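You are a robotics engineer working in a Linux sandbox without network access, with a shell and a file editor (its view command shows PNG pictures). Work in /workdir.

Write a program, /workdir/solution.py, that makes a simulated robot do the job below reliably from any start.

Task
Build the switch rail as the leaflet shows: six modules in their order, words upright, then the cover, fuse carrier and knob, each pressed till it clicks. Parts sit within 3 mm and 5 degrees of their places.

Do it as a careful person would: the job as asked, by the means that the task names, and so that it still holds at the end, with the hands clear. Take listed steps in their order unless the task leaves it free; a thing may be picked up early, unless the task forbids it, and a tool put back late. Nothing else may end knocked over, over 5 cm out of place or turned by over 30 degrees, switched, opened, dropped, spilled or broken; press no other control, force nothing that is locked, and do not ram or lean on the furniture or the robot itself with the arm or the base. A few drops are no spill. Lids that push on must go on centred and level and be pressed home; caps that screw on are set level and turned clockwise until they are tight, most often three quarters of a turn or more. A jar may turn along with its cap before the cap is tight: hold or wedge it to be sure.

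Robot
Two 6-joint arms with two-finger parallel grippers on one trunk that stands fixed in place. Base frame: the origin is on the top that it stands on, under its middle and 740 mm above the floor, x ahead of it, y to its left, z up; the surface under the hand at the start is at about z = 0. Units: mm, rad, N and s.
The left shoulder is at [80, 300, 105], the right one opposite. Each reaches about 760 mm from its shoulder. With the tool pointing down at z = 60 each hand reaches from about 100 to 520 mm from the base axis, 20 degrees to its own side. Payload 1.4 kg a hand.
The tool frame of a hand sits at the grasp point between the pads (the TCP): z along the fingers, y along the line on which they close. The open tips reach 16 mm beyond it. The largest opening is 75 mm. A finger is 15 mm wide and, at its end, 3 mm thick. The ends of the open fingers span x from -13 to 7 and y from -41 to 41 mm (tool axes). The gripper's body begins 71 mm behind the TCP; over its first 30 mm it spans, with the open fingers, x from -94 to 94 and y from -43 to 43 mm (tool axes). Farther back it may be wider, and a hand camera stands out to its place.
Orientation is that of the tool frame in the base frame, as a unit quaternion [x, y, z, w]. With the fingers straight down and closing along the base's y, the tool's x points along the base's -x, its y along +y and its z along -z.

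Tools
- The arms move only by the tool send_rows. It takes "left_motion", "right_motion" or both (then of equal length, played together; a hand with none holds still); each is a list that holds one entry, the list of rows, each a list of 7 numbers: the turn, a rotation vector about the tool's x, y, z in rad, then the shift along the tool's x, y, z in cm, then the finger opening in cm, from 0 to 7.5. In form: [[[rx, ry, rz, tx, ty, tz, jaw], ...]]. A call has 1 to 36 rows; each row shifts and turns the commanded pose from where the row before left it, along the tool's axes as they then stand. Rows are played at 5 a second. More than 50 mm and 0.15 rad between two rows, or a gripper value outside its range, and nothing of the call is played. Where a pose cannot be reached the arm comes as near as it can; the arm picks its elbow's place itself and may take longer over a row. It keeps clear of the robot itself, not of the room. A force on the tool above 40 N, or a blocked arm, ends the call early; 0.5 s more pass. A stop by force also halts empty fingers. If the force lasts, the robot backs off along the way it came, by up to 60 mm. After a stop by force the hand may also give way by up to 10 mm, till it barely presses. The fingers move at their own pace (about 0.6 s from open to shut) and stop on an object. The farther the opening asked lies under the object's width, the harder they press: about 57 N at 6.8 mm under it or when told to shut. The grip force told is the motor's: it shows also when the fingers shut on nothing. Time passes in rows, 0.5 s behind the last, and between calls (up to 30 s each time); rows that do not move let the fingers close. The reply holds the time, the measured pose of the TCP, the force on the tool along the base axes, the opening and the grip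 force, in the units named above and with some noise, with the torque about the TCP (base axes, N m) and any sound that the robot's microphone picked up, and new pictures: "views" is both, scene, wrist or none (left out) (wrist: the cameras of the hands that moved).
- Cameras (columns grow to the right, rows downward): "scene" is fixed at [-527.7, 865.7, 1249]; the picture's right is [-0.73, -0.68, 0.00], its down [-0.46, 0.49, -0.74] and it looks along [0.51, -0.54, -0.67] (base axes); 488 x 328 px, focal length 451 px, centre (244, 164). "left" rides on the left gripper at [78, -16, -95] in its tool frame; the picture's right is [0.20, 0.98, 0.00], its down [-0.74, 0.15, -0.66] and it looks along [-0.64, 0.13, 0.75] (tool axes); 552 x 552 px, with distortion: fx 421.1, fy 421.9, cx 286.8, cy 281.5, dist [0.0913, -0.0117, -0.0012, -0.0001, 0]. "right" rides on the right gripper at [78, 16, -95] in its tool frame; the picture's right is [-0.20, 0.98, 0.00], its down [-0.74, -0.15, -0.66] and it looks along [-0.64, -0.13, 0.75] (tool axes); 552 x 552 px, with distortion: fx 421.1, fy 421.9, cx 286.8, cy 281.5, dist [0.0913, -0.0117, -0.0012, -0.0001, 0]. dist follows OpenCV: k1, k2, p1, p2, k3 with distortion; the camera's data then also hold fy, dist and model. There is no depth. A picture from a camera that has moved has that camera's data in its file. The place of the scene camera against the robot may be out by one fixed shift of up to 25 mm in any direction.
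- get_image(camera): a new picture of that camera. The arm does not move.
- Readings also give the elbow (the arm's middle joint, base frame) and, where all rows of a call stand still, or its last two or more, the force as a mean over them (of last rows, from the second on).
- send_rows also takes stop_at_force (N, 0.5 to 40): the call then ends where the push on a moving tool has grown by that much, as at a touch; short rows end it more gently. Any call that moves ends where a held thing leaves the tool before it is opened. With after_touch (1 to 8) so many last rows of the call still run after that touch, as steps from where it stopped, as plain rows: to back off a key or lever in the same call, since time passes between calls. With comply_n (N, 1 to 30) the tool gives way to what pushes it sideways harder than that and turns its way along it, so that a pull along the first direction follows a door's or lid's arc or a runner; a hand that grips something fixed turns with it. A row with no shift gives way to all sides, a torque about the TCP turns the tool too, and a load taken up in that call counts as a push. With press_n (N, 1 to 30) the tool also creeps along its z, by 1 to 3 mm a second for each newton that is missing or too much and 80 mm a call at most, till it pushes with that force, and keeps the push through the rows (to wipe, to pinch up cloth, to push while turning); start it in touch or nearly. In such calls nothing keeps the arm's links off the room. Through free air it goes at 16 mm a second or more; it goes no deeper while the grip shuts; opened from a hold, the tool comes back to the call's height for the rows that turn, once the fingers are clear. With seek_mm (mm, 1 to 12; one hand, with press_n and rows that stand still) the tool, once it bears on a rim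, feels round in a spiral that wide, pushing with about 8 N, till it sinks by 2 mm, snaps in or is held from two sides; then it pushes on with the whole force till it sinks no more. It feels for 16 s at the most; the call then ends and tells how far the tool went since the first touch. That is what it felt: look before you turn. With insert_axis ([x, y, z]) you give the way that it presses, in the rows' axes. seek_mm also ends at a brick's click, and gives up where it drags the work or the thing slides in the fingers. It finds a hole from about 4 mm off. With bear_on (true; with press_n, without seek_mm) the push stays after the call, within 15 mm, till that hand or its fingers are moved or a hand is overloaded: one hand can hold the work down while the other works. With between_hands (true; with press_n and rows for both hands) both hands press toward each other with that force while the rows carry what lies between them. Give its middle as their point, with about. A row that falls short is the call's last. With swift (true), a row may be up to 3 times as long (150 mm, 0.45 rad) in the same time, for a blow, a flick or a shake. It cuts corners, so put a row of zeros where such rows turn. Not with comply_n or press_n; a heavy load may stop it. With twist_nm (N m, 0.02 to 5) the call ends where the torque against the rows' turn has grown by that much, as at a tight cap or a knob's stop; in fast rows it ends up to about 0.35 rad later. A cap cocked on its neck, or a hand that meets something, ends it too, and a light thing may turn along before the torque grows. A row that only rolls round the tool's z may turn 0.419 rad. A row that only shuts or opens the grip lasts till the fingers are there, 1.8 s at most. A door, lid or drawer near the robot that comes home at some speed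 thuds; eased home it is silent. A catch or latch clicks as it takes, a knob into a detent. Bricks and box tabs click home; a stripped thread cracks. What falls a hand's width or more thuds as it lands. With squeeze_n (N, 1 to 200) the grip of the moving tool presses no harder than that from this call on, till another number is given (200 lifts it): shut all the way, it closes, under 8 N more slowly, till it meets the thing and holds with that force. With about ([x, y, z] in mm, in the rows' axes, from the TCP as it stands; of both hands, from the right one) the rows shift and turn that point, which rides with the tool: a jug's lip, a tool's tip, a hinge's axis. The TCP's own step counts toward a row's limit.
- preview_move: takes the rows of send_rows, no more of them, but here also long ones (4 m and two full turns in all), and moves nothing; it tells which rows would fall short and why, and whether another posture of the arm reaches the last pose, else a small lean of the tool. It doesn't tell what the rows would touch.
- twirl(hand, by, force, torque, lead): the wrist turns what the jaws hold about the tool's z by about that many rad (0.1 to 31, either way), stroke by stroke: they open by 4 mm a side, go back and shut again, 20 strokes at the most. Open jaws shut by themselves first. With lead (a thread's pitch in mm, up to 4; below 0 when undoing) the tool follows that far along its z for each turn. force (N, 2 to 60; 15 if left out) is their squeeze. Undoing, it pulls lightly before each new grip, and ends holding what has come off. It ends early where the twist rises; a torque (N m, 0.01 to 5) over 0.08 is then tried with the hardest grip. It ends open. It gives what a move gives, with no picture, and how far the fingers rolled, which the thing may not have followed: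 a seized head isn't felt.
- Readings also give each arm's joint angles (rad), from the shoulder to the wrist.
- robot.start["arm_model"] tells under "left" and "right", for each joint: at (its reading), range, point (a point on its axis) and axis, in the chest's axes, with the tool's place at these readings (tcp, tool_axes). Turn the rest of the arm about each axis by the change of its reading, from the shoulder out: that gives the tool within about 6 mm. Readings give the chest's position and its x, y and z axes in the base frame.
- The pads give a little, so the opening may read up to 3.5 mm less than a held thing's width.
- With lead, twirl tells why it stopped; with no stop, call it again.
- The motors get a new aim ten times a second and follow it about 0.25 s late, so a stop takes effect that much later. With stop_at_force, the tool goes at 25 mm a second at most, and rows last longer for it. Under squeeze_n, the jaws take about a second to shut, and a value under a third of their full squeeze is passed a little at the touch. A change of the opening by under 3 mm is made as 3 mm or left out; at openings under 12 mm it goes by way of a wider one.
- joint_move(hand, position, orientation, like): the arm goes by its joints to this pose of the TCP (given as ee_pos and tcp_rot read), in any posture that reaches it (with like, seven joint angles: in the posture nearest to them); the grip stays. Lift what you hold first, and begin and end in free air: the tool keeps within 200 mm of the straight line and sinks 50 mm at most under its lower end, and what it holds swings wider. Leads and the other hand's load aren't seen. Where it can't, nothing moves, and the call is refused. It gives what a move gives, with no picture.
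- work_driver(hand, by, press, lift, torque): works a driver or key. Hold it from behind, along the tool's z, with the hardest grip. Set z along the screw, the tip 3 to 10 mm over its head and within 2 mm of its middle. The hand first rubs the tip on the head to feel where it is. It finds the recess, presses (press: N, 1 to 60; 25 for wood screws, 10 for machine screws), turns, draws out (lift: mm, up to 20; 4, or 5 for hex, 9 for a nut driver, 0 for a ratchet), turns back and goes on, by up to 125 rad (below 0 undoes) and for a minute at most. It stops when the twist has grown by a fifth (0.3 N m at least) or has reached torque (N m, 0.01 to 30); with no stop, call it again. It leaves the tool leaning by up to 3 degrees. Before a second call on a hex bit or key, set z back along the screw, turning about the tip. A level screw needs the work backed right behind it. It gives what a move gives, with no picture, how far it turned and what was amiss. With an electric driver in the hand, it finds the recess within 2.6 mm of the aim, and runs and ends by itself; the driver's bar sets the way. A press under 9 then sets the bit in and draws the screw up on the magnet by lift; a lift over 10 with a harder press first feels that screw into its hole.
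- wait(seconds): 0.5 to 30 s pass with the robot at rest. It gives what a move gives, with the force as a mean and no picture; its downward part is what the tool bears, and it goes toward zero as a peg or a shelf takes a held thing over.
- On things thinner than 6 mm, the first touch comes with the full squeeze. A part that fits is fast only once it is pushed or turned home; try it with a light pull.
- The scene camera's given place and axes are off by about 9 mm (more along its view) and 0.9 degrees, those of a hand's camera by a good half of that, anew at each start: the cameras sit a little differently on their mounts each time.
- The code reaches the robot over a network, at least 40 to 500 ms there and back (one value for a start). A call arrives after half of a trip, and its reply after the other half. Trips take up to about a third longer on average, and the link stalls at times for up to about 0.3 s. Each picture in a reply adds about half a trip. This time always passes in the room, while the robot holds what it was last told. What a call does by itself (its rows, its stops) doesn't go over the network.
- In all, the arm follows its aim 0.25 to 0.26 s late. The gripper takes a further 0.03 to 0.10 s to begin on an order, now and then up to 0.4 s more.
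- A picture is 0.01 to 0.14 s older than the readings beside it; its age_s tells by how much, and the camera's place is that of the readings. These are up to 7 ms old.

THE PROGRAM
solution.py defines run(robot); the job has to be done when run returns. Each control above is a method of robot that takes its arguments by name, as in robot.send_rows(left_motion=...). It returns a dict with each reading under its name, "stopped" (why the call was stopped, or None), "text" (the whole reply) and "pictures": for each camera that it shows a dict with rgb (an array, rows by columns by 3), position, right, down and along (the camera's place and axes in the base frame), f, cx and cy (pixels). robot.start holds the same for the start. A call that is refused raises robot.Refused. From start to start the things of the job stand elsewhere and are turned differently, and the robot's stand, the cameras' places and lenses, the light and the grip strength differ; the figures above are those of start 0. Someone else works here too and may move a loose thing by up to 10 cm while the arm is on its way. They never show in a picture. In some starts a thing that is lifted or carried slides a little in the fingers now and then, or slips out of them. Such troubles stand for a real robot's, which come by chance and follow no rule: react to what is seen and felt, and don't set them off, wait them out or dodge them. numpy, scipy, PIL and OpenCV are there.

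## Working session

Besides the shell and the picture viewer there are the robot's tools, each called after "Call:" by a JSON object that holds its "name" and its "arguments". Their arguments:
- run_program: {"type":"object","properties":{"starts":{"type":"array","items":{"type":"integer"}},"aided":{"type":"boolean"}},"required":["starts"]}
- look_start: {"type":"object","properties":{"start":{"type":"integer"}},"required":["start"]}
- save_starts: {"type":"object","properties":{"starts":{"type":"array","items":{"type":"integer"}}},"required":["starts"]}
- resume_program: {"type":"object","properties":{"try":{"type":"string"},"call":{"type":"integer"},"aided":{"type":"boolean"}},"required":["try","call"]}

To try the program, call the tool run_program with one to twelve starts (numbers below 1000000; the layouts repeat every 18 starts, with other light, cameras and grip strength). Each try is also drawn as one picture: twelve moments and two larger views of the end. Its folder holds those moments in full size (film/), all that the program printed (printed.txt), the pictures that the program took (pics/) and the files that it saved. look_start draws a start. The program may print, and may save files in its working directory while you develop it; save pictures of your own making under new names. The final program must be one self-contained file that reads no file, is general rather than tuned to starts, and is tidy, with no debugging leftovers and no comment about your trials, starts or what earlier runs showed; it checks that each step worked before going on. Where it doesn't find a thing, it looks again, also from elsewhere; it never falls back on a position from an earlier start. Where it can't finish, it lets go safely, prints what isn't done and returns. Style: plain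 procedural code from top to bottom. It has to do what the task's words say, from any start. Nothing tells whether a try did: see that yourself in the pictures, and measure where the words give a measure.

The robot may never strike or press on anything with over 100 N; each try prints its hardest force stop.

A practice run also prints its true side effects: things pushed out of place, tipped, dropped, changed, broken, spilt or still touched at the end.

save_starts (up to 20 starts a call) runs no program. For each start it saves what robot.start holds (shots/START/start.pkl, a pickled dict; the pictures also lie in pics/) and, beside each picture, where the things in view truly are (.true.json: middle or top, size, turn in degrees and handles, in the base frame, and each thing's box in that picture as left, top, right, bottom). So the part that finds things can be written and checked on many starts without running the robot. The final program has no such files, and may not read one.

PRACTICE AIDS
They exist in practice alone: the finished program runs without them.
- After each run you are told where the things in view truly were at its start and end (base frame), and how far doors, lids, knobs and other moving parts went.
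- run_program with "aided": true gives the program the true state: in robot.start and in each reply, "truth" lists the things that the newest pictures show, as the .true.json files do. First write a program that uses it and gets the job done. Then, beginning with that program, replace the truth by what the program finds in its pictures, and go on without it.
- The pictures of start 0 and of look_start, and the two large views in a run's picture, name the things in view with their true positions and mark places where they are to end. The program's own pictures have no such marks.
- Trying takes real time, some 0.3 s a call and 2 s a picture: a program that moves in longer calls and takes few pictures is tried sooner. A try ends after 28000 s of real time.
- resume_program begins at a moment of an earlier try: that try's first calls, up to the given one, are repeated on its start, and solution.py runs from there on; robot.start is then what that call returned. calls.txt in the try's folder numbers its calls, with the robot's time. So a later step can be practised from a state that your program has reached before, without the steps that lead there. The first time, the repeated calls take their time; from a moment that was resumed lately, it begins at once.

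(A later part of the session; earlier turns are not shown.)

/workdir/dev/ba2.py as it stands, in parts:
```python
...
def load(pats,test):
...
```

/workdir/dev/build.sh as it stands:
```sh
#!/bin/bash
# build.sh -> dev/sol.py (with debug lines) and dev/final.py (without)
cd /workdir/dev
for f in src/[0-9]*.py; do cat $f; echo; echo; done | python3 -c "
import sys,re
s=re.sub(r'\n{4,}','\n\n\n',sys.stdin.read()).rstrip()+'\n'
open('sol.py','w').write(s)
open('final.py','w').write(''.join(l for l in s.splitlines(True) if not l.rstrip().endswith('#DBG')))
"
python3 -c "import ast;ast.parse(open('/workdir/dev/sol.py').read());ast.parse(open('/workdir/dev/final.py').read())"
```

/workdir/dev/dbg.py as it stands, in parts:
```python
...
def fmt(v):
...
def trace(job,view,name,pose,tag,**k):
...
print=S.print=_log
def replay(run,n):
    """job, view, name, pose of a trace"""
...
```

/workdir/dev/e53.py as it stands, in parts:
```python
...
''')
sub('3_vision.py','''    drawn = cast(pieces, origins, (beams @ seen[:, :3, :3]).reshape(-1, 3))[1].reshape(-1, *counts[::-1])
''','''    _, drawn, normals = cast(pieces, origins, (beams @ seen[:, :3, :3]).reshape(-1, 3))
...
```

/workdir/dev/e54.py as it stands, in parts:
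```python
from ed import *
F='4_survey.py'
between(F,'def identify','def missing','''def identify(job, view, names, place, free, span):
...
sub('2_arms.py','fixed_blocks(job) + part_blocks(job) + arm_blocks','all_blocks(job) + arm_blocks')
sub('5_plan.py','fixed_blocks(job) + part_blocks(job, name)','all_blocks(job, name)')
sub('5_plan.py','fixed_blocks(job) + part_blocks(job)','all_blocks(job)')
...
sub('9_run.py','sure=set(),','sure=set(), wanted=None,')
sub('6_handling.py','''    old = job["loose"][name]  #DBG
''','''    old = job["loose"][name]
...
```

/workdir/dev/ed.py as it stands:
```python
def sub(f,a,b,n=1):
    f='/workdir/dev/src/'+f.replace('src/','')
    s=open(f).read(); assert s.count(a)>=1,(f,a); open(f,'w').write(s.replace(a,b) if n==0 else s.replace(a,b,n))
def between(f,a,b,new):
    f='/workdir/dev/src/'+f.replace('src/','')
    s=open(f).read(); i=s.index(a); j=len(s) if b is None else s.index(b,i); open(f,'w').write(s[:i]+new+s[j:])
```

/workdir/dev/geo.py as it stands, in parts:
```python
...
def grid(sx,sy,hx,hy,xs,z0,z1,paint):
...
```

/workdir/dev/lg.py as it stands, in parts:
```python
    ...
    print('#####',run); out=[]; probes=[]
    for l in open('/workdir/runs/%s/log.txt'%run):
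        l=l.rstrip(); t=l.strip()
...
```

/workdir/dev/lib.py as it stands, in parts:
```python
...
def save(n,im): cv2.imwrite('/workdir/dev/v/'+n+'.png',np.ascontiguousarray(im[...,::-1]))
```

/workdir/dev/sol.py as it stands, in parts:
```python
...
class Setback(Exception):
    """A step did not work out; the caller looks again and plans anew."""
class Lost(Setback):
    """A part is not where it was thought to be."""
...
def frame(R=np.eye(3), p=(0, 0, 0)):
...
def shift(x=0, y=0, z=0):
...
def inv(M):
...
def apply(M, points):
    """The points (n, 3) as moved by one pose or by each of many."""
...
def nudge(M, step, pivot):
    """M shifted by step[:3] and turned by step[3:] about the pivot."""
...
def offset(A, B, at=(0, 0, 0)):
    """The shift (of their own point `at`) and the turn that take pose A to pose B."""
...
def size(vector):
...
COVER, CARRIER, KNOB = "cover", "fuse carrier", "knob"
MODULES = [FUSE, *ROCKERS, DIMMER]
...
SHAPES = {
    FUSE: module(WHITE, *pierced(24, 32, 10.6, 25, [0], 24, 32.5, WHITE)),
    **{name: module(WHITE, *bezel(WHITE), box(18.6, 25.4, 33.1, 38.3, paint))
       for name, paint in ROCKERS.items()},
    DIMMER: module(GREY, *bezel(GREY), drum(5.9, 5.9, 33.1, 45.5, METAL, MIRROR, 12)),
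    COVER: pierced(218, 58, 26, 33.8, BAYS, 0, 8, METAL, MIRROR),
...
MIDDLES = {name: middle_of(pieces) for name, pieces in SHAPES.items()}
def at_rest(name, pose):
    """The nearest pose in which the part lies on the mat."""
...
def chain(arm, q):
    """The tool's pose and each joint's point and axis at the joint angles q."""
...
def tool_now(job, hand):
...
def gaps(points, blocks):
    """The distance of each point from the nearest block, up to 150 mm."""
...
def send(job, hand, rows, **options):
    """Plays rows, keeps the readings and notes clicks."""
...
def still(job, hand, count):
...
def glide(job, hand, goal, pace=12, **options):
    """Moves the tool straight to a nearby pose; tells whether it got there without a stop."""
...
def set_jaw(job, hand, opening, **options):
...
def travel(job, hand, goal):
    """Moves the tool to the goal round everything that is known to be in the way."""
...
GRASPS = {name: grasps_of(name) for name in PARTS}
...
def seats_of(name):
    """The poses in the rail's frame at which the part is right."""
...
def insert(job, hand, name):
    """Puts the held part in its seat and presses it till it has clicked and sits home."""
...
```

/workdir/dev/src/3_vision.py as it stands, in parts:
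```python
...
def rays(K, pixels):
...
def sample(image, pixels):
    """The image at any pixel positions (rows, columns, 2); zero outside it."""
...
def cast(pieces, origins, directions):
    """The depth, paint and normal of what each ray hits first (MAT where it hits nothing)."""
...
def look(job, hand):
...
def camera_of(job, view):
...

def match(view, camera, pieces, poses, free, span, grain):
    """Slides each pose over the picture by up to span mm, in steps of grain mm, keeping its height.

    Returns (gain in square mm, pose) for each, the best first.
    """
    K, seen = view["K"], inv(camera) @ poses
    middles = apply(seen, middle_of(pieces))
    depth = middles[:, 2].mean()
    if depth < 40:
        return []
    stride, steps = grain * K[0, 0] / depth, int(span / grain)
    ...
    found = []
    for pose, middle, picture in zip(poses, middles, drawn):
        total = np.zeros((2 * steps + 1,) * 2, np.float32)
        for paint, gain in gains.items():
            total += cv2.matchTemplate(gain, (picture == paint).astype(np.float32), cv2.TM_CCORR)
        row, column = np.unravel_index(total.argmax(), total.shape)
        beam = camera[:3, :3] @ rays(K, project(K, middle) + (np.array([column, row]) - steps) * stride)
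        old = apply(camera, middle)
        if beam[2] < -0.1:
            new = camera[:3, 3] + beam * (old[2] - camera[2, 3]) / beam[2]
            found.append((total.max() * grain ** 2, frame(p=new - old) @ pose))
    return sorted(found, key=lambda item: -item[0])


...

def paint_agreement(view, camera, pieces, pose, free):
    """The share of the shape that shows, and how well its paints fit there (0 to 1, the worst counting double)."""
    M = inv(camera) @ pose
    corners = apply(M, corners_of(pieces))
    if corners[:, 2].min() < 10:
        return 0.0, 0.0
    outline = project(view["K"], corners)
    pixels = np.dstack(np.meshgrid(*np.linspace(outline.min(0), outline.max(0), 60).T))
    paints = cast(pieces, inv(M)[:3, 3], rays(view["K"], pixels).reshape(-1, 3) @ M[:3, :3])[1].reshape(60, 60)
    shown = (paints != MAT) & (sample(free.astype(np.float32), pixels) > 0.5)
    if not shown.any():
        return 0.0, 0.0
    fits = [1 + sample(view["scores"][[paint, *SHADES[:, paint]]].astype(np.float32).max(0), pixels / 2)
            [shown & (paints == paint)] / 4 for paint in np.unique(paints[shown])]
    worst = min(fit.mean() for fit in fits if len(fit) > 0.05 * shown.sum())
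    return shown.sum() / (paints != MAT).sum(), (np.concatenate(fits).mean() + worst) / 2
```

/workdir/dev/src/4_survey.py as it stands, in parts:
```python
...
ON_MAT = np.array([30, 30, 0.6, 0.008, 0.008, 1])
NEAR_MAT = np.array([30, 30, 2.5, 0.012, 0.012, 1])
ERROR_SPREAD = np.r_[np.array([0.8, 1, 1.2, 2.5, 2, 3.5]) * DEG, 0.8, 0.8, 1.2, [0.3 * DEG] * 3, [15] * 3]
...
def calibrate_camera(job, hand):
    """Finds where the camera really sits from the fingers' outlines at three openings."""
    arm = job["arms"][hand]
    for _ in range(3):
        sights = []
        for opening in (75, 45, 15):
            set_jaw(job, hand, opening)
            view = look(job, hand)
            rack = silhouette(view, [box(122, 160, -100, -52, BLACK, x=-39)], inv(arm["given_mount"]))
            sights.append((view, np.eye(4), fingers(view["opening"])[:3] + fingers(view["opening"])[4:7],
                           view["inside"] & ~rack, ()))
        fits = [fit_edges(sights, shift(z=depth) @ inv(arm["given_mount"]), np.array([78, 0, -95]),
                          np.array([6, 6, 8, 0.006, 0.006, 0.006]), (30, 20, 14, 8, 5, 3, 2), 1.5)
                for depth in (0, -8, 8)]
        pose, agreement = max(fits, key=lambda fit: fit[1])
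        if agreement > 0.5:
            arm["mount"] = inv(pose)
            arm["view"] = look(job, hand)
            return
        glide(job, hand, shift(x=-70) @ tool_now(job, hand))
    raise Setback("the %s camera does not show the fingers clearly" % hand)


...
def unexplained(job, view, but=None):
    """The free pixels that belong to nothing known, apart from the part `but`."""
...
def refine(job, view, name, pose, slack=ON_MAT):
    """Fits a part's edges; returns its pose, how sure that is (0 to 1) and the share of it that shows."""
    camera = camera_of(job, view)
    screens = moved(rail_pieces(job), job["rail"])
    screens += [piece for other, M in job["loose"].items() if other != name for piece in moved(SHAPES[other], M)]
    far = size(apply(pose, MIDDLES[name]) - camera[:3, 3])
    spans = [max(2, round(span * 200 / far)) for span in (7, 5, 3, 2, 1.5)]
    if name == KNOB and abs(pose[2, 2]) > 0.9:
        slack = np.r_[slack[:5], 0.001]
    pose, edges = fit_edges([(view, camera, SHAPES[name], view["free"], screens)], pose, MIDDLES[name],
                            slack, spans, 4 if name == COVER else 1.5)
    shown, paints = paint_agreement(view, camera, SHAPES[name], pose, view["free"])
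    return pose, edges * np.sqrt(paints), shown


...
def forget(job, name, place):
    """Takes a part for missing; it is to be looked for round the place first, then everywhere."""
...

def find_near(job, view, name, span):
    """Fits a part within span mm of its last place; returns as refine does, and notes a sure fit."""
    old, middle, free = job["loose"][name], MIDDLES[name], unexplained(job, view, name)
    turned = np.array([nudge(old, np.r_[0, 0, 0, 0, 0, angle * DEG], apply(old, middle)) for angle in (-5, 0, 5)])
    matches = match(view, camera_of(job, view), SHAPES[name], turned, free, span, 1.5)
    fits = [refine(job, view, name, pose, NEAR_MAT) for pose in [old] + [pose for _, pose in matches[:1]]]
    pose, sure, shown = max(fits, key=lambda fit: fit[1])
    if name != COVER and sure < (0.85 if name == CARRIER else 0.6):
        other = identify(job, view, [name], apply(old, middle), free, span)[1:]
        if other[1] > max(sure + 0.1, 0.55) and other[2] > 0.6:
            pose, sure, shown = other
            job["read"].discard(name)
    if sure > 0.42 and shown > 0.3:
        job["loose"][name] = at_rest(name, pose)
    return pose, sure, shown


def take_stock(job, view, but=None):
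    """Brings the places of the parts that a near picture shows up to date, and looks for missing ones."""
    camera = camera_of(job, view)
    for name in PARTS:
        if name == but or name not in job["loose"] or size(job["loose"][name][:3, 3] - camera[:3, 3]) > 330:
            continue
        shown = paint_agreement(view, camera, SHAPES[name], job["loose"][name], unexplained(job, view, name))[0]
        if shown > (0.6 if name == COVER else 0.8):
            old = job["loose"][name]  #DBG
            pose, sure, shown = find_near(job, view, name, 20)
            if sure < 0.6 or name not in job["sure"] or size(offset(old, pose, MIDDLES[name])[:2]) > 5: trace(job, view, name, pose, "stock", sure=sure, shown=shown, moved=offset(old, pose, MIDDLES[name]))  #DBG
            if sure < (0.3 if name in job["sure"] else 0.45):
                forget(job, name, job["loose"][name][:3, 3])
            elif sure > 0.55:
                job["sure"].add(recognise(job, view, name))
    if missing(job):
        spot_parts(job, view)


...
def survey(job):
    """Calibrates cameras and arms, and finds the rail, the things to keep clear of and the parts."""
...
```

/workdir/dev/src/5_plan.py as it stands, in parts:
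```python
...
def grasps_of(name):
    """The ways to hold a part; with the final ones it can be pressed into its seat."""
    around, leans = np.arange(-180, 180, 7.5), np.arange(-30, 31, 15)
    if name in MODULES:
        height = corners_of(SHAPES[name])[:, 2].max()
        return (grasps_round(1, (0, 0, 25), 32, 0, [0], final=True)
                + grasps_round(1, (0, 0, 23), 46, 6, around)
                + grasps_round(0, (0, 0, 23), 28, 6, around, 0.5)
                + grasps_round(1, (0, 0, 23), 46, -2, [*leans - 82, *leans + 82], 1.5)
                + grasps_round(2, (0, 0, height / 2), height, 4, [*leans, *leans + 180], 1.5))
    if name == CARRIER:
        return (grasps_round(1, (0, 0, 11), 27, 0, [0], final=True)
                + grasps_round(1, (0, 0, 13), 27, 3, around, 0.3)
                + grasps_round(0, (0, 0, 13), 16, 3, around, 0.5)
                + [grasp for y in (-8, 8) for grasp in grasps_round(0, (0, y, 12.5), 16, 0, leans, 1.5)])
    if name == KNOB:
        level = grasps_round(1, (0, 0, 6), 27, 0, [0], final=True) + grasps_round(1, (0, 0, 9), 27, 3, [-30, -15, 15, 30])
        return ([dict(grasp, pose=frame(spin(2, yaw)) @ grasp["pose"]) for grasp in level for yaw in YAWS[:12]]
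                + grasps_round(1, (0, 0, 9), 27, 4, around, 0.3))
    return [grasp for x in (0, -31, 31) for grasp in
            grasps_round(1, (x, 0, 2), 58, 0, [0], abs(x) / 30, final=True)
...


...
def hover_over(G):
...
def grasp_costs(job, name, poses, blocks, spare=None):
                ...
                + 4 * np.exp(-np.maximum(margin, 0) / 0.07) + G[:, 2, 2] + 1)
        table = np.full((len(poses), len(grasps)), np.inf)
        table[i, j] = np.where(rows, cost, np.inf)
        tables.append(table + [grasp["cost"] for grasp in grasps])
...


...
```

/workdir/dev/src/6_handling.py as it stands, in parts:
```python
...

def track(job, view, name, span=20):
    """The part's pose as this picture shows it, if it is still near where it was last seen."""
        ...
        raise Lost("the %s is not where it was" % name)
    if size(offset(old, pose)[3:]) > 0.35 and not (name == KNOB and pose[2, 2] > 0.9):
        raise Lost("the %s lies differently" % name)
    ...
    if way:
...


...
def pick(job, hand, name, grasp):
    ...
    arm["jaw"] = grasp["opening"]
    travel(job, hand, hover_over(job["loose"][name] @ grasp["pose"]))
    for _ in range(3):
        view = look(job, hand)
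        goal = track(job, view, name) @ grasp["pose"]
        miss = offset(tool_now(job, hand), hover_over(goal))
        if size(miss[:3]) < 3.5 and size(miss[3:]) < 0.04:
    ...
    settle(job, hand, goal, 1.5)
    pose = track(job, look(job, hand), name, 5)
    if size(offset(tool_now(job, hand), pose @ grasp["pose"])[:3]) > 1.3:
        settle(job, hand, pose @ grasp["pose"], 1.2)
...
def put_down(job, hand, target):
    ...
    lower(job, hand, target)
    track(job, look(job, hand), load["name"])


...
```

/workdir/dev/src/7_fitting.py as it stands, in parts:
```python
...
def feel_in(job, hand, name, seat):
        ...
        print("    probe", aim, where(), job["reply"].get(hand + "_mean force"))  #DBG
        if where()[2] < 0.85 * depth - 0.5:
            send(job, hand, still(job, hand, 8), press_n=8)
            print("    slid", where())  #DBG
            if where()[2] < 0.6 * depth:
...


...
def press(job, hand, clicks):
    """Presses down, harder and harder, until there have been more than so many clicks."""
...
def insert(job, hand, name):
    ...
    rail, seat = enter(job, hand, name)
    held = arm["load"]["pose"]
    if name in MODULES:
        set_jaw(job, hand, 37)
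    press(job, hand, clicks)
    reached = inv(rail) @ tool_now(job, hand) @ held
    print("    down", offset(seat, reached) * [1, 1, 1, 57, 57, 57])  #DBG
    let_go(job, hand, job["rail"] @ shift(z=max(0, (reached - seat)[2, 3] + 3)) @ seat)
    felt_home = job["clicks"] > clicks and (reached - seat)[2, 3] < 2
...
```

View /workdir/dev/v/a.png

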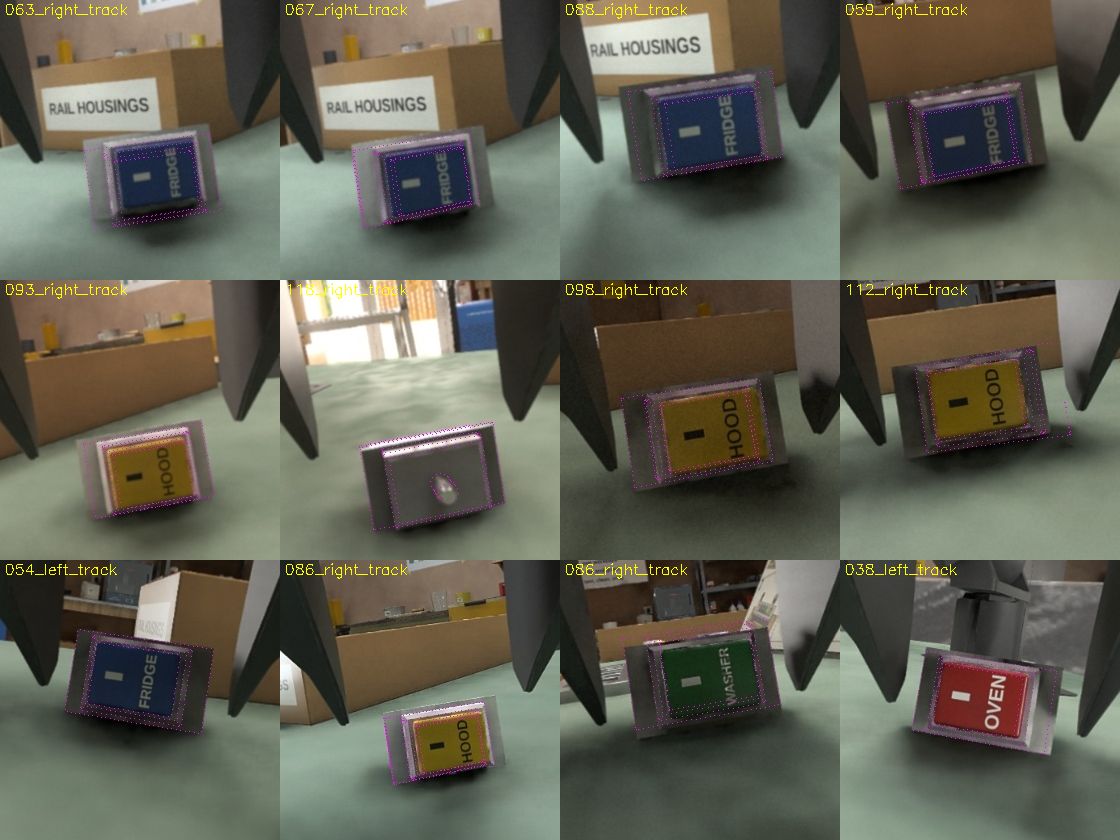

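```bash
cd /workdir/dev && python3 - <<'E'
from ed import *
sub('3_vision.py','''def paint_agreement(view, camera, pieces, pose, free):''','''def paint_agreement(view, camera, pieces, pose, free, screens=()):''')
sub('3_vision.py','''    paints = cast(pieces, inv(M)[:3, 3], rays(view["K"], pixels).reshape(-1, 3) @ M[:3, :3])[1].reshape(60, 60)
    shown = (paints != MAT) & (sample(free.astype(np.float32), pixels) > 0.5)
''','''    beams = rays(view["K"], pixels).reshape(-1, 3)
    depth, paints, _ = cast(pieces, inv(M)[:3, 3], beams @ M[:3, :3])
    in_front = depth < cast(screens, camera[:3, 3], beams @ camera[:3, :3].T)[0] + 1
    paints = paints.reshape(60, 60)
    shown = in_front.reshape(60, 60) & (sample(free.astype(np.float32), pixels) > 0.5)
''')
sub('4_survey.py','''SHAPES[name], pose, view["free"])
    return pose, edges * np.sqrt(paints), shown''','''SHAPES[name], pose, view["free"], screens)
    return pose, edges * np.sqrt(paints), min(1, shown * (2.5 if name == COVER else 1))''')
sub('4_survey.py','''def find_near(job, view, name, span):
    """Fits a part within span mm of its last place; returns as refine does, and notes a sure fit."""
    old, middle, free = job["loose"][name], MIDDLES[name], unexplained(job, view, name)''','''def find_near(job, view, name, old, span):
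    """Fits a part within span mm of an old pose; returns as refine does, and notes a sure fit."""
    middle, free = MIDDLES[name], unexplained(job, view, name)''')
sub('4_survey.py','find_near(job, view, name, 20)','find_near(job, view, name, job["loose"][name], 20)')
between('6_handling.py','def track(','    if size(offset(old, pose)[3:]) > 0.35','''def track(job, view, name, old, span=20):
    """The part's pose as this picture shows it, if it is still near its old one."""
    pose, sure, shown = find_near(job, view, name, old, span)
    trace(job, view, name, pose, "track", sure=sure, shown=shown, moved=offset(old, pose, MIDDLES[name]))  #DBG
    if shown <= 0.3:
        job["sure"].discard(name)
        raise Setback("the %s is hidden from this side" % name)
    if sure <= 0.42:
        forget(job, name, old[:3, 3])
        raise Lost("the %s is not where it was" % name)
''')
sub('6_handling.py','''    travel(job, hand, hover_over(job["loose"][name] @ grasp["pose"]))
    for _ in range(3):
        view = look(job, hand)
        goal = track(job, view, name) @ grasp["pose"]
''','''    pose = job["loose"][name]
    travel(job, hand, hover_over(pose @ grasp["pose"]))
    for _ in range(3):
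        view = look(job, hand)
        pose = track(job, view, name, pose)
        goal = pose @ grasp["pose"]
''')
sub('6_handling.py','''    pose = track(job, look(job, hand), name, 5)
''','''    view = look(job, hand)
    if refine(job, view, name, pose)[2] > 0.4:
        pose = track(job, view, name, pose, 5)
''')
sub('6_handling.py','''    track(job, look(job, hand), load["name"])''','''    track(job, look(job, hand), load["name"], job["loose"][load["name"]])''')
sub('5_plan.py','''        table = np.full((len(poses), len(grasps)), np.inf)
''','''        if spare:
            eyes = apply(hover_over(G), arm["mount"][:3, 3])
            sight = G[:, :3, 3] + (eyes - G[:, :3, 3]) * np.linspace(0.15, 0.7, 8)[:, None, None]
            cost += 2 * (gaps(sight, blocks).min(0) < 0)
        table = np.full((len(poses), len(grasps)), np.inf)
''')
sub('7_fitting.py','''        if where()[2] < 0.85 * depth - 0.5:
            send(job, hand, still(job, hand, 8), press_n=8)
''','''        if where()[2] < (depth + 0.3 if name == CARRIER else 0.85 * depth - 0.5):
            send(job, hand, still(job, hand, 8), press_n=12 if name == CARRIER else 8)
''')
sub('7_fitting.py','''    held = arm["load"]["pose"]
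    if name in MODULES:
        set_jaw(job, hand, 37)
    press(job, hand, clicks)
    reached = inv(rail) @ tool_now(job, hand) @ held
    print("    down", offset(seat, reached) * [1, 1, 1, 57, 57, 57])  #DBG
''','''    if name in MODULES:
        set_jaw(job, hand, 37)
    press(job, hand, clicks)
    reached = inv(rail) @ tool_now(job, hand) @ arm["load"]["pose"]
    print("    down", offset(seat, reached) * [1, 1, 1, 57, 57, 57])  #DBG
    if job["clicks"] == clicks and name not in MODULES:
        raise Setback("the %s does not click" % name)
''')
# sliding in the picture: keep the height only as far as the line of sight allows
sub('3_vision.py','''    """Slides each pose over the picture by up to span mm, in steps of grain mm, keeping its height.
''','''    """Slides each pose over the picture by up to span mm, in steps of grain mm, keeping near its height.
''')
sub('3_vision.py','''        if beam[2] < -0.1:
            new = camera[:3, 3] + beam * (old[2] - camera[2, 3]) / beam[2]
            found.append((total.max() * grain ** 2, frame(p=new - old) @ pose))
''','''        weighed = beam * [1, 1, stiffness]
        new = camera[:3, 3] + beam * (weighed @ (old - camera[:3, 3])) / (weighed @ beam)
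        found.append((total.max() * grain ** 2, frame(p=new - old) @ pose))
''')
sub('3_vision.py','def match(view, camera, pieces, poses, free, span, grain):','def match(view, camera, pieces, poses, free, span, grain, stiffness=100):')
sub('4_survey.py','''    matches = match(view, camera_of(job, view), SHAPES[name], turned, free, span, 1.5)
    fits = [refine(job, view, name, pose, NEAR_MAT) for pose in [old] + [pose for _, pose in matches[:1]]]
    pose, sure, shown = max(fits, key=lambda fit: fit[1])
''','''    starts = [old] + [pose for _, pose in match(view, camera, SHAPES[name], turned, free, span, 1.5, 3)[:1]]
    pose, sure, shown = max((refine(job, view, name, start, NEAR_MAT) for start in starts), key=lambda fit: fit[1])
    if sure < 0.8:
        beam = apply(starts[-1], middle) - camera[:3, 3]
        fits = [refine(job, view, name, frame(p=share * beam) @ starts[-1], NEAR_MAT) for share in (-0.06, 0.06)]
        pose, sure, shown = max([(pose, sure, shown), *fits], key=lambda fit: fit[1])
''')
sub('4_survey.py','''    middle, free = MIDDLES[name], unexplained(job, view, name)
''','''    camera, middle, free = camera_of(job, view), MIDDLES[name], unexplained(job, view, name)
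''')
sub('4_survey.py','NEAR_MAT = np.array([30, 30, 2.5, 0.012, 0.012, 1])','NEAR_MAT = np.array([30, 30, 4, 0.012, 0.012, 1])')
E
./build.sh; cat > trk.py <<'E'
"""re-run find_near on all track traces of runs; start = pose before the trace"""
from dbg import *
import sys,glob,builtins
S.print=lambda *a,**k:0
res=[]
for run in sys.argv[1:]:
    for f in sorted(glob.glob('/workdir/runs/%s/tr/*track.jpg'%run)):
        n=int(os.path.basename(f)[:3]); job,view,name,pose,d=replay(run,n)
        if d['info']['sure']>float(os.environ.get('BELOW',.7)): continue
        mv=d['info']['moved']; old=S.nudge(pose,-mv,S.apply(pose,S.MIDDLES[name])); job['loose'][name]=old
        p,sure,shown=S.find_near(job,view,name,old,20)
        res.append((d['info']['sure'],sure))
        if sure<float(os.environ.get('SHOW',.6)): builtins.print(run[-2:],n,name[:6],'%.2f -> %.2f'%res[-1],fmt(S.offset(old,p,S.MIDDLES[name])))
builtins.print(len(res),np.mean(res,0))
E
python3 trk.py 029_start{36,37,40,44,45,46}
```

```text
36 22 white  0.10 -> 0.10 [4.3 32.3 1.0 0.1 0.3 0.9]
36 45 red ov 0.60 -> 0.60 [0.3 1.6 -1.7 -0.5 0.5 -0.3]
36 80 blue f 0.52 -> 0.52 [-1.9 -4.8 1.9 0.7 1.2 -4.3]
36 88 blue f 0.55 -> 0.59 [0.7 0.0 5.7 0.4 1.0 -0.4]
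36 136 grey d 0.56 -> 0.56 [-21.4 -4.6 3.2 -0.9 1.0 6.2]
37 52 red ov 0.00 -> 0.00 [0.0 0.0 0.0 0.0 0.0 0.0]
40 22 white  0.02 -> 0.03 [25.3 15.3 6.6 -0.0 -0.1 -1.1]
44 86 green  0.37 -> 0.59 [0.9 0.4 -3.6 -0.6 0.7 0.8]
44 112 yellow 0.30 -> 0.51 [-2.9 1.7 3.2 -0.2 0.3 0.6]
44 117 yellow 0.44 -> 0.48 [2.2 -1.6 3.8 -0.1 0.3 0.2]
45 54 blue f 0.45 -> 0.45 [0.2 2.3 -0.3 -0.2 1.4 1.5]
45 87 yellow 0.47 -> 0.46 [-1.9 -3.8 0.7 -0.1 0.6 -9.9]
45 89 yellow 0.54 -> 0.55 [0.4 -0.1 5.5 0.4 0.9 1.2]
46 118 grey d 0.55 -> 0.56 [5.7 0.8 3.1 0.8 -0.1 -0.8]
46 119 grey d 0.54 -> 0.54 [1.2 -0.0 2.0 -3.5 -2.5 -1.0]
46 120 grey d 0.61 -> 0.60 [-2.3 0.4 0.4 -1.8 -1.3 1.1]
46 147 fuse c 0.59 -> 0.59 [1.5 1.5 0.0 0.5 -0.7 0.6]
46 148 fuse c 0.59 -> 0.58 [-0.8 0.9 0.2 0.6 -1.0 0.3]
46 149 fuse c 0.67 -> 0.58 [2.5 1.5 -0.3 -1.7 -0.1 -1.1]
61 [0.53 0.63]
```

```bash
cd /workdir/dev && T(){ printf "../runs/029_start$1/tr/%03d.pkl " $2; }; python3 zoom.py 3 2 95 $(T 36 80; T 36 136; T 44 117; T 45 54; T 45 87; T 46 147)
```

```text
(no output)
```

View /workdir/dev/v/a.png

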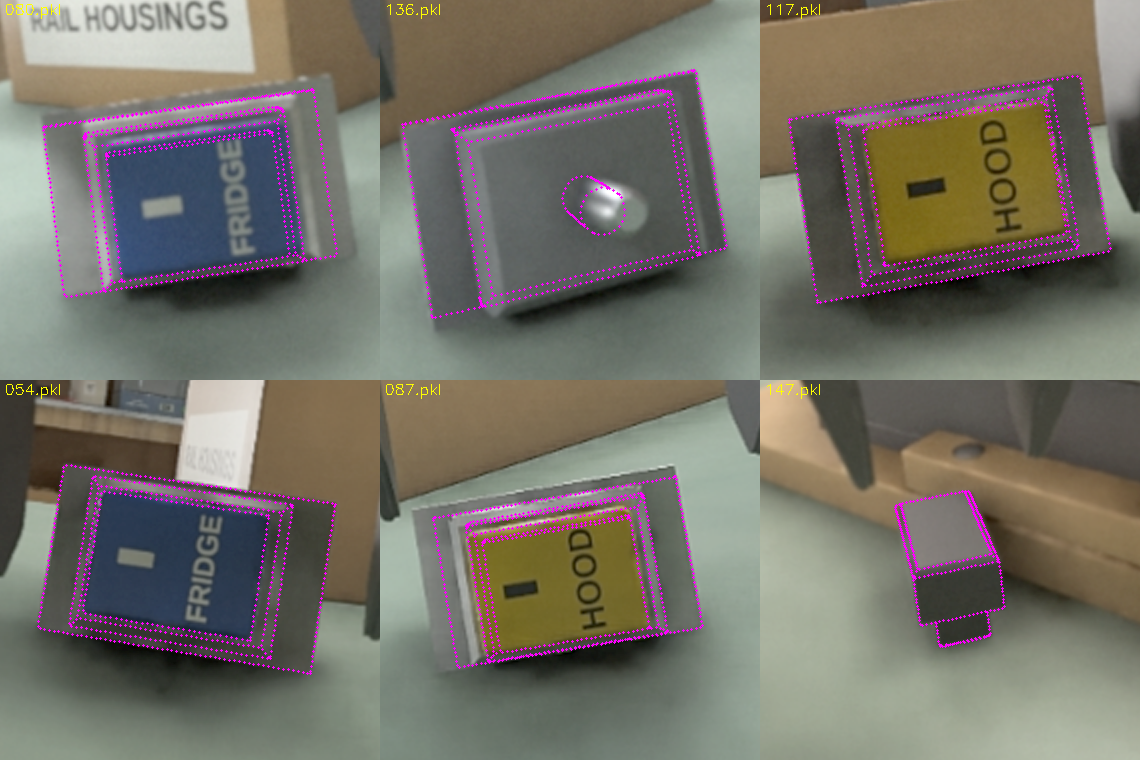

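```bash
cd /workdir/dev && cat > trk.py <<'E'
"""re-run find_near on the track sequences of runs"""
from dbg import *
import sys,glob,builtins,re
S.print=lambda *a,**k:0
tot=[]
for run in sys.argv[1:]:
    groups=[]
    for l in open('/workdir/runs/%s/log.txt'%run):
        if l.startswith('PLAN') or 'closed' in l: groups.append([])
        m=re.match(r' *(\d+) t\d+ . ...... track sure=([\d.]+)',l) or re.match(r' *(\d+) t\d+ . \w+ track sure=([\d.]+)',l)
        if m: groups[-1].append((int(m[1]),float(m[2])))
    for g in groups:
        if not g or min(s for _,s in g)>float(os.environ.get('BELOW',.62)): continue
        old=None; out=[]; ss=[]
        for n,s in g:
            job,view,name,pose,d=replay(run,n)
            if old is None: old=S.nudge(pose,-d['info']['moved'],S.apply(pose,S.MIDDLES[name]))
            job['loose'][name]=S.at_rest(name,old)
            p,sure,shown=S.find_near(job,view,name,old,20)
            o=S.offset(old,p,S.MIDDLES[name]); ss.append(sure); tot.append(sure)
            out.append('%.2f>%.2f[%.0f %.0f %.0f %.0f]'%(s,sure,*o[:3],o[5]*57)); old=p
        builtins.print(run[-2:],g[0][0],name[:4],' '.join(out))
builtins.print(np.mean(tot))
E
python3 trk.py 029_start{36,37,40,44,45,46}
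```

```text
36 22 whit 0.10>0.10[4 32 1 1]
36 44 red  0.79>0.78[-1 0 -1 1] 0.60>0.60[0 2 -1 -0]
36 63 blue 0.37>0.69[5 1 6 0]
36 67 blue 0.42>0.73[-4 -1 6 1]
36 72 blue 0.35>0.71[5 -3 7 -0]
36 75 blue 0.36>0.73[9 0 6 2]
36 79 blue 0.46>0.76[-4 0 6 1] 0.52>0.73[4 -0 -1 -1] 0.49>0.73[-3 1 1 0] 0.22>0.63[4 -0 -1 0]
36 85 blue 0.69>0.73[8 -1 6 -0] 0.79>0.79[1 0 0 1] 0.55>0.60[1 0 -1 -1]
36 101 gree 0.57>0.65[-1 4 2 -0] 0.71>0.71[1 -1 -0 -0] 0.63>0.65[-1 1 0 0] 0.68>0.66[1 -1 -1 -0]
36 136 grey 0.56>0.56[-21 -5 3 6] 0.61>0.69[-5 -1 1 6] 0.74>0.58[-0 -1 0 -2] 0.65>0.67[1 -0 -1 2]
37 52 red  0.00>0.00[0 0 0 0]
40 22 whit 0.02>0.03[25 15 7 -1]
40 77 gree 0.78>0.78[3 -2 -2 0] 0.86>0.87[-0 -1 -0 -0] 0.60>0.62[1 1 -0 1]
40 96 yell 0.79>0.79[7 5 4 -1] 0.65>0.75[0 -1 0 -0] 0.35>0.67[-3 1 0 0]
40 101 yell 0.53>0.67[10 2 5 -1] 0.77>0.78[2 1 -1 1] 0.40>0.73[-3 0 1 0]
44 34 red  0.61>0.61[-1 0 3 0]
44 35 red  0.88>0.85[5 -3 4 -1] 0.66>0.82[-1 -0 0 1] 0.80>0.81[2 -0 -0 0] 0.58>0.79[-3 -1 -0 -1]
44 51 blue 0.59>0.81[-0 1 7 -1] 0.89>0.88[0 -0 1 0] 0.85>0.81[-2 1 -0 0]
44 84 gree 0.69>0.69[-1 -1 -4 -0] 0.79>0.77[-1 2 0 0] 0.37>0.58[1 0 0 1]
44 108 yell 0.89>0.89[1 -0 3 0] 0.62>0.64[-2 2 1 0]
44 110 yell 0.78>0.78[3 -2 3 -1] 0.75>0.77[0 0 -1 0] 0.30>0.51[-3 2 1 1]
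44 115 yell 0.79>0.79[3 1 3 -0] 0.73>0.75[-2 1 -0 0] 0.44>0.49[2 -2 1 0]
44 130 grey 0.71>0.71[1 -1 -2 0] 0.72>0.72[-1 -1 0 -0] 0.61>0.73[1 1 1 0]
44 179 knob 0.75>0.82[2 -2 4 5] 0.59>0.69[6 -1 8 -5] 0.74>0.77[-1 0 -1 -0] 0.77>0.80[-6 2 -7 5]
45 53 blue 0.76>0.77[1 -3 0 -1] 0.45>0.46[0 2 -1 2]
45 86 yell 0.51>0.82[5 -0 6 -1] 0.47>0.70[1 1 -1 1] 0.82>0.79[-1 -0 0 -1] 0.54>0.54[1 0 -0 1]
46 56 blue 0.89>0.88[5 -3 5 0] 0.83>0.85[3 -1 1 -0] 0.91>0.91[-1 0 -1 -0] 0.45>0.60[-2 2 0 0]
46 93 yell 0.49>0.78[6 -0 5 2] 0.72>0.72[2 0 -1 -2] 0.54>0.76[-1 0 1 1] 0.40>0.61[1 1 -1 -1]
46 99 yell 0.88>0.87[6 -1 4 -0] 0.61>0.72[1 -0 0 0] 0.64>0.90[0 -0 -0 -0] 0.73>0.75[0 0 -0 -0]
46 118 grey 0.55>0.56[6 1 3 -1] 0.54>0.53[1 -1 0 1] 0.61>0.40[-2 1 -1 0] 0.63>0.69[-0 1 1 -0]
46 147 fuse 0.59>0.59[2 2 0 1] 0.59>0.58[-1 1 -0 0] 0.67>0.72[1 -1 -0 -1]
0.6896632313721479
```

```bash
cd /workdir/dev && cat > sag.py <<'E'
from dbg import *
import sys,glob,builtins,re
S.print=lambda *a,**k:0
rows=[]
for run in sys.argv[1:]:
    for f in sorted(glob.glob('/workdir/runs/%s/tr/*track.jpg'%run)):
        d=pickle.load(open(f[:f.rindex('/')+4]+'.pkl','rb'))
        if d['info']['sure']<.78 or d['name']==S.KNOB: continue
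        job,h=d['job'],d['view']['hand']; arm=job['arms'][h]; q=d['view']['q']
        G,J,A=S.chain(arm,q); m=S.MIDDLES[d['name']]
        dz=S.apply(d['pose'],m)[2]-S.apply(S.at_rest(d['name'],d['pose']),m)[2]
        r=lambda p:np.hypot(*(p-J[0])[:2])
        rows.append((int(run[-2:]),h=='left',dz,r(G[:3,3]),r(J[3]),r(J[2]),G[2,2],*q))
R=np.array(rows); np.save('sag.npy',R)
import matplotlib; matplotlib.use('Agg'); import matplotlib.pyplot as P
f,a=P.subplots(2,3,figsize=(11,6))
for ax,s in zip(a.ravel(),np.unique(R[:,0])):
    for l,c in((1,'b'),(0,'r')):
        k=(R[:,0]==s)&(R[:,1]==l); ax.scatter(R[k,3],R[k,2],c=c,s=8+120*(1+R[k,6]))
    ax.set_title(int(s)); ax.grid(); ax.set_xlim(100,680); ax.set_ylim(-8,8)
P.tight_layout(); P.savefig('v/a.png',dpi=80)
E
python3 sag.py 029_start{36,37,40,44,45,46}
```

```text
Traceback (most recent call last):
  File "/workdir/dev/sag.py", line 15, in <module>
    import matplotlib; matplotlib.use('Agg'); import matplotlib.pyplot as P
    ^^^^^^^^^^^^^^^^^
ModuleNotFoundError: No module named 'matplotlib'
```

```bash
cd /workdir/dev && sed -i '/matplotlib/,$d' sag.py && python3 - <<'E'
import numpy as np
R=np.load('sag.npy')
bins=[0,200,260,320,380,440,500,560,700]
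print('      ',bins)
for s in np.unique(R[:,0]):
    for l in (1,0):
        k=(R[:,0]==s)&(R[:,1]==l)
        print(int(s),'rl'[l],' '.join('%5.1f'%R[j,2].mean() if (j:=k&(R[:,3]>a)&(R[:,3]<=b)).any() else '    -' for a,b in zip(bins,bins[1:])),k.sum())
# regression with per-arm offsets
g=R[:,0]*2+R[:,1]; D=(g[:,None]==np.unique(g)).astype(float)
for cols in ([R[:,3]/100],[(R[:,3]/100)**2],[R[:,3]/100,(R[:,3]/100)**2],[(R[:,3]/100)**2,1+R[:,6]],[R[:,4]*R[:,3]/1e4,(R[:,3]-R[:,5])*(R[:,4]-R[:,5])/1e4]):
    A=np.c_[np.array(cols).T,D]; x=np.linalg.lstsq(A,R[:,2],rcond=None)[0]; print(x[:len(cols)].round(2),(R[:,2]-A@x).std().round(2),R[:,2].std().round(2))
E
```

```text
       [0, 200, 260, 320, 380, 440, 500, 560, 700]
36 l     -  -1.4  -0.8     -  -3.7     -     -     - 11
36 r     -   0.6   0.2  -0.6   0.8   0.2     -   6.4 36
37 l   0.5  -0.7  -1.0     -     -     -   3.1     - 12
37 r     -  -0.7  -1.2     -   2.7   3.2     -     - 7
40 l  -1.9  -1.0     -  -3.8     -     -  -1.6     - 7
40 r  -1.3  -1.2  -1.5  -2.7   3.2   4.8     -     - 64
44 l     -  -1.1     -  -1.4   2.4     -     -     - 19
44 r   0.7   1.3  -1.7  -2.3  -1.6   7.0   6.1   2.9 44
45 l     -  -0.1   0.3   3.1  -1.5   6.5     -     - 21
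45 r     -  -1.4  -1.4  -2.1     -     -     -   5.5 24
46 l   0.8  -1.5  -1.7  -2.1  -2.5     -     -     - 11
46 r   0.3   0.2   0.4   0.0   0.2     -   4.4   4.6 41
[1.08] 2.24 2.68
[0.18] 2.15 2.68
[-6.17  1.04] 1.93 2.68
[0.16 4.57] 2.11 2.68
[0.06 0.49] 2.22 2.68
```

```bash
cd /workdir/dev && python3 - <<'E'
import numpy as np
R=np.load('sag.npy')
def table(v,bins):
    print('    ',' '.join('%5.0f'%b for b in bins))
    for s in np.unique(R[:,0]):
      for l in (1,0):
        k=(R[:,0]==s)&(R[:,1]==l)
        print(int(s),'rl'[l],'  ',' '.join('%5.1f'%R[j,2].mean() if (j:=k&(v>a)&(v<=b)).any() else '    -' for a,b in zip(bins,bins[1:])))
table(R[:,3]-R[:,4],[-200,-60,-30,0,30,60,90,120,150,250])
g=R[:,0]*2+R[:,1]; D=(g[:,None]==np.unique(g)).astype(float)
w=R[:,3]-R[:,4]
for cols in ([w/100],[w/100,R[:,3]/100],[w/100,(w/100)**2,R[:,3]/100],*[[np.tanh((w-c)/10),R[:,3]/100] for c in (0,30,60,90,120)],*[[np.tanh((R[:,3]-c)/10),w/100] for c in (400,430,460)]):
    A=np.c_[np.array(cols).T,D]; x=np.linalg.lstsq(A,R[:,2],rcond=None)[0]; print(x[:len(cols)].round(2),(R[:,2]-A@x).std().round(2))
E
```

```text
      -200   -60   -30     0    30    60    90   120   150   250
36 l        -  -1.8  -1.5  -2.2     -     -     -     -     -
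36 r        -  -0.8   0.4   0.3   1.6     -   6.4     -     -
37 l        -  -1.3   0.2     -  -0.2   3.1  -1.0     -     -
37 r        -  -0.4  -1.1   2.7   3.2     -     -     -     -
40 l        -     -  -1.6  -3.7  -3.9     -  -1.6     -     -
40 r     -1.9   0.4  -0.4  -1.9  -1.7     -  -2.4   1.7   3.8
44 l     -0.6  -3.1  -1.8  -0.4     -   3.3   3.6     -     -
44 r      0.7  -0.9  -1.5   0.1   1.0   4.7   6.7     -     -
45 l        -   0.5  -0.5  -0.5     -   5.6     -     -     -
45 r        -  -1.7  -1.5  -0.4  -3.0     -     -   5.5     -
46 l        -  -0.7  -1.9     -  -2.5     -     -     -     -
46 r      0.5   0.1   0.3  -0.0  -0.6     -   4.6     -     -
[2.92] 2.09
[2.52 0.29] 2.08
[1.17 2.26 0.37] 1.99
[0.5  0.84] 2.22
[1.68 0.37] 2.02
[2.29 0.2 ] 1.92
[2.02 0.54] 2.03
[2.11 0.94] 2.19
[1.29 1.68] 1.92
[2.48 0.54] 1.7
[2.89 0.38] 1.77
```

```bash
cd /workdir/dev && python3 - <<'E'
import numpy as np
R=np.load('sag.npy')
g=R[:,0]*2+R[:,1]; D=(g[:,None]==np.unique(g)).astype(float)
q=R[:,7:]; sg=np.where(R[:,1]>0,1,-1)
F=dict(r=R[:,3],rw=R[:,4],re=R[:,5],w=R[:,3]-R[:,4],tilt=R[:,6],yaw=q[:,0]*sg,sh=q[:,1],el=q[:,2],wp=q[:,3],lean=(q[:,4]-np.pi/2)*sg,alean=abs(q[:,4]-np.pi/2),roll=q[:,5]*sg,aroll=abs(q[:,5]),fore=q[:,2]-q[:,1],fore2=q[:,2]+q[:,1])
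cols=[]
for it in range(4):
    best=[]
    for n,v in F.items():
        for c in [None,*np.percentile(v,np.arange(5,96,2.5))]:
            f=(v-v.mean())/v.std() if c is None else (v>c)*1.
            A=np.c_[np.array(cols+[f]).T,D]; x=np.linalg.lstsq(A,R[:,2],rcond=None)[0]
            best.append(((R[:,2]-A@x).std(),n,c,x[len(cols)],f))
    best.sort(key=lambda b:b[0]); seen=set()
    for b in best:
        if b[1] not in seen and len(seen)<4: seen.add(b[1]); print('%.2f %s %s %.1f'%(b[0],b[1],None if b[2] is None else round(b[2],2),b[3]),end=' | ')
    print(); cols.append(best[0][4])
E
```

```text
1.70 yaw -0.89 -5.2 | 1.76 r 431.13 4.9 | 1.91 w 62.04 4.9 | 2.09 wp 0.75 -4.0 | 
1.44 r 437.63 3.4 | 1.46 w 62.04 3.1 | 1.54 yaw 0.8 2.3 | 1.54 wp 0.75 -2.4 | 
1.31 yaw 0.8 2.0 | 1.36 fore 0.54 2.3 | 1.37 rw 436.9 -2.1 | 1.37 re 185.19 -2.0 | 
1.21 yaw -0.39 -1.7 | 1.23 fore 0.54 2.1 | 1.24 aroll 1.43 -1.0 | 1.25 rw 436.9 -1.7 | 
```

```bash
cd /workdir/dev && python3 - <<'E'
from ed import *
sub('4_survey.py','''        pose, sure, shown = max([(pose, sure, shown), *fits], key=lambda fit: fit[1])
''','''        pose, sure, shown = max([(pose, sure, shown), *fits], key=lambda fit: fit[1] + 0.08 * (fit[0] is pose))
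''')
sub('4_survey.py','''    if sure > 0.42 and shown > 0.3:''','''    if sure > 0.35 and shown > 0.3:''')
sub('6_handling.py','''    if sure <= 0.42:''','''    if sure <= 0.35:''')
E
./build.sh
cat >> dbg.py <<'E'
def from_trace(robot,run,n):
    job,view,name,pose,d=replay(run,n); job['robot']=robot
    if 'left_ee_pos' in robot.start: job['reply']=robot.start
    job['failures']={n:np.zeros(2*len(S.GRASPS[n])) for n in S.PARTS}
    full=pickle.load(open('/workdir/runs/%s/survey.pkl'%run,'rb'))
    for h,a in job['arms'].items(): a['view']=full['arms'][h]['view']
    return job,name,pose
E
awk '$2>1125 && $2<1139' ../runs/029_start44/calls.txt | tr '\n' ';'
cat > ../solution.py <<'E'
import sys,os; sys.path.insert(0,'/workdir/dev')
from dbg import *
import builtins
def run(robot):
    job,name,rail=from_trace(robot,'029_start44',161); hand='right'; arm=job['arms'][hand]
    seat=rail@min(S.seats_of(name),key=lambda s:S.size(S.offset(rail@s,S.tool_now(job,hand)@arm['load']['pose'])[3:]))
    held=arm['load']['pose']
    def show(tag):
        r=job['reply']; builtins.print(tag,r['t'],fmt(S.offset(seat,S.tool_now(job,hand)@held)),r[hand+'_wrist_force'],r[hand+'_moment'],r[hand+'_grip_width'],r.get('heard'))
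    for h in (13.5,12,10.5): S.glide(job,hand,seat@S.shift(z=h)@S.inv(held))
    show('above')
    S.send(job,hand,S.still(job,hand,6),press_n=5); show('p5')
    S.send(job,hand,S.still(job,hand,8),press_n=8); show('p8')
    builtins.print(job['reply']['text'][:900])
    for i in range(2): S.send(job,hand,S.still(job,hand,1)); show('still')
    for w in (54,58,62,66,72):
        arm['jaw']=w; S.send(job,hand,S.still(job,hand,2)); show('open%d'%w)
    for i in range(6):
        S.send(job,hand,[[0,0,0,0,0,-.3,7.2]]); show('up')
E
```

```text
574 1126.2 s send_rows;575 1126.4 s get_image;576 1127.7 s send_rows;577 1127.8 s get_image;578 1129.1 s send_rows;579 1130.2 s send_rows;580 1131.2 s send_rows;581 1133.1 s send_rows;582 1135.3 s send_rows;583 1136.6 s send_rows;584 1138.1 s send_rows;585 1138.2 s get_image;
```

Call:
{"name": "resume_program", "arguments": {"try": "029_start44", "call": 576}}

```text
start 44: the program crashed; ended at 1128 s after 0 calls; force stops 0; side effects: rail cover is still touched; picture: runs/030_start44/film.png
truly, at the start (base frame, mm): white fuse module middle [464.0, -266.0, 17.0], turned 96.0 degrees; red oven module middle [192.0, -40.0, 14.0], turned 158.0 degrees; blue fridge module middle [137.0, 196.0, 14.0], turned 60.0 degrees; green washer module middle [390.0, -216.0, 14.0], turned 140.0 degrees; yellow hood module middle [419.0, 198.0, 14.0], turned 156.0 degrees; grey dimmer module middle [478.0, 35.0, 14.0], turned 133.0 degrees; switch rail cover middle [371.0, -17.0, 4.0], turned 91.0 degrees; black fuse carrier middle [141.0, -392.0, 10.0], turned -14.0 degrees; dimmer knob middle [239.0, 77.0, 9.0], turned -51.0 degrees; rail housing carton middle [515.0, 460.0, 30.0], turned -92.0 degrees;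 rail module carton middle [515.0, -540.0, 30.0], turned -88.0 degrees; switch rail leaflet middle [624.0, -40.0, 133.0], turned -90.0 degrees
truly, at the end (base frame, mm): white fuse module middle [300.0, 37.0, 37.0], turned 90.0 degrees; red oven module middle [300.0, 7.0, 40.0], turned -90.0 degrees; blue fridge module middle [300.0, -24.0, 40.0], turned -90.0 degrees; green washer module middle [300.0, -56.0, 40.0], turned -90.0 degrees; yellow hood module middle [300.0, -87.0, 40.0], turned -89.0 degrees; grey dimmer module middle [300.0, -118.0, 43.0], turned 90.0 degrees; switch rail cover middle [298.0, -41.0, 68.0], turned 90.0 degrees; black fuse carrier middle [141.0, -392.0, 10.0], turned -14.0 degrees; dimmer knob middle [239.0, 77.0, 9.0], turned -51.0 degrees; rail housing carton middle [515.0, 460.0, 30.0], turned -92.0 degrees; switch rail leaflet middle [624.0, -40.0, 133.0], turned -90.0 degrees
Traceback (most recent call last):
  File "solution.py", line 6, in run
    seat=rail@min(S.seats_of(name),key=lambda s:S.size(S.offset(rail@s,S.tool_now(job,hand)@arm['load']['pose'])[3:]))
                  ~~~~~~~~~~^^^^^^
  File "/workdir/dev/sol.py", line 1412, in seats_of
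    return SEATS[name] @ frame(spin(2, [0] if name in ROCKERS else YAWS if name == KNOB else [0, np.pi]))
           ~~~~~^^^^^^
KeyError: 'rail'
```

```bash
cd /workdir && sed -i "s/; hand='right';/; name=S.COVER; hand='right';/" solution.py
```

```text
(no output)
```

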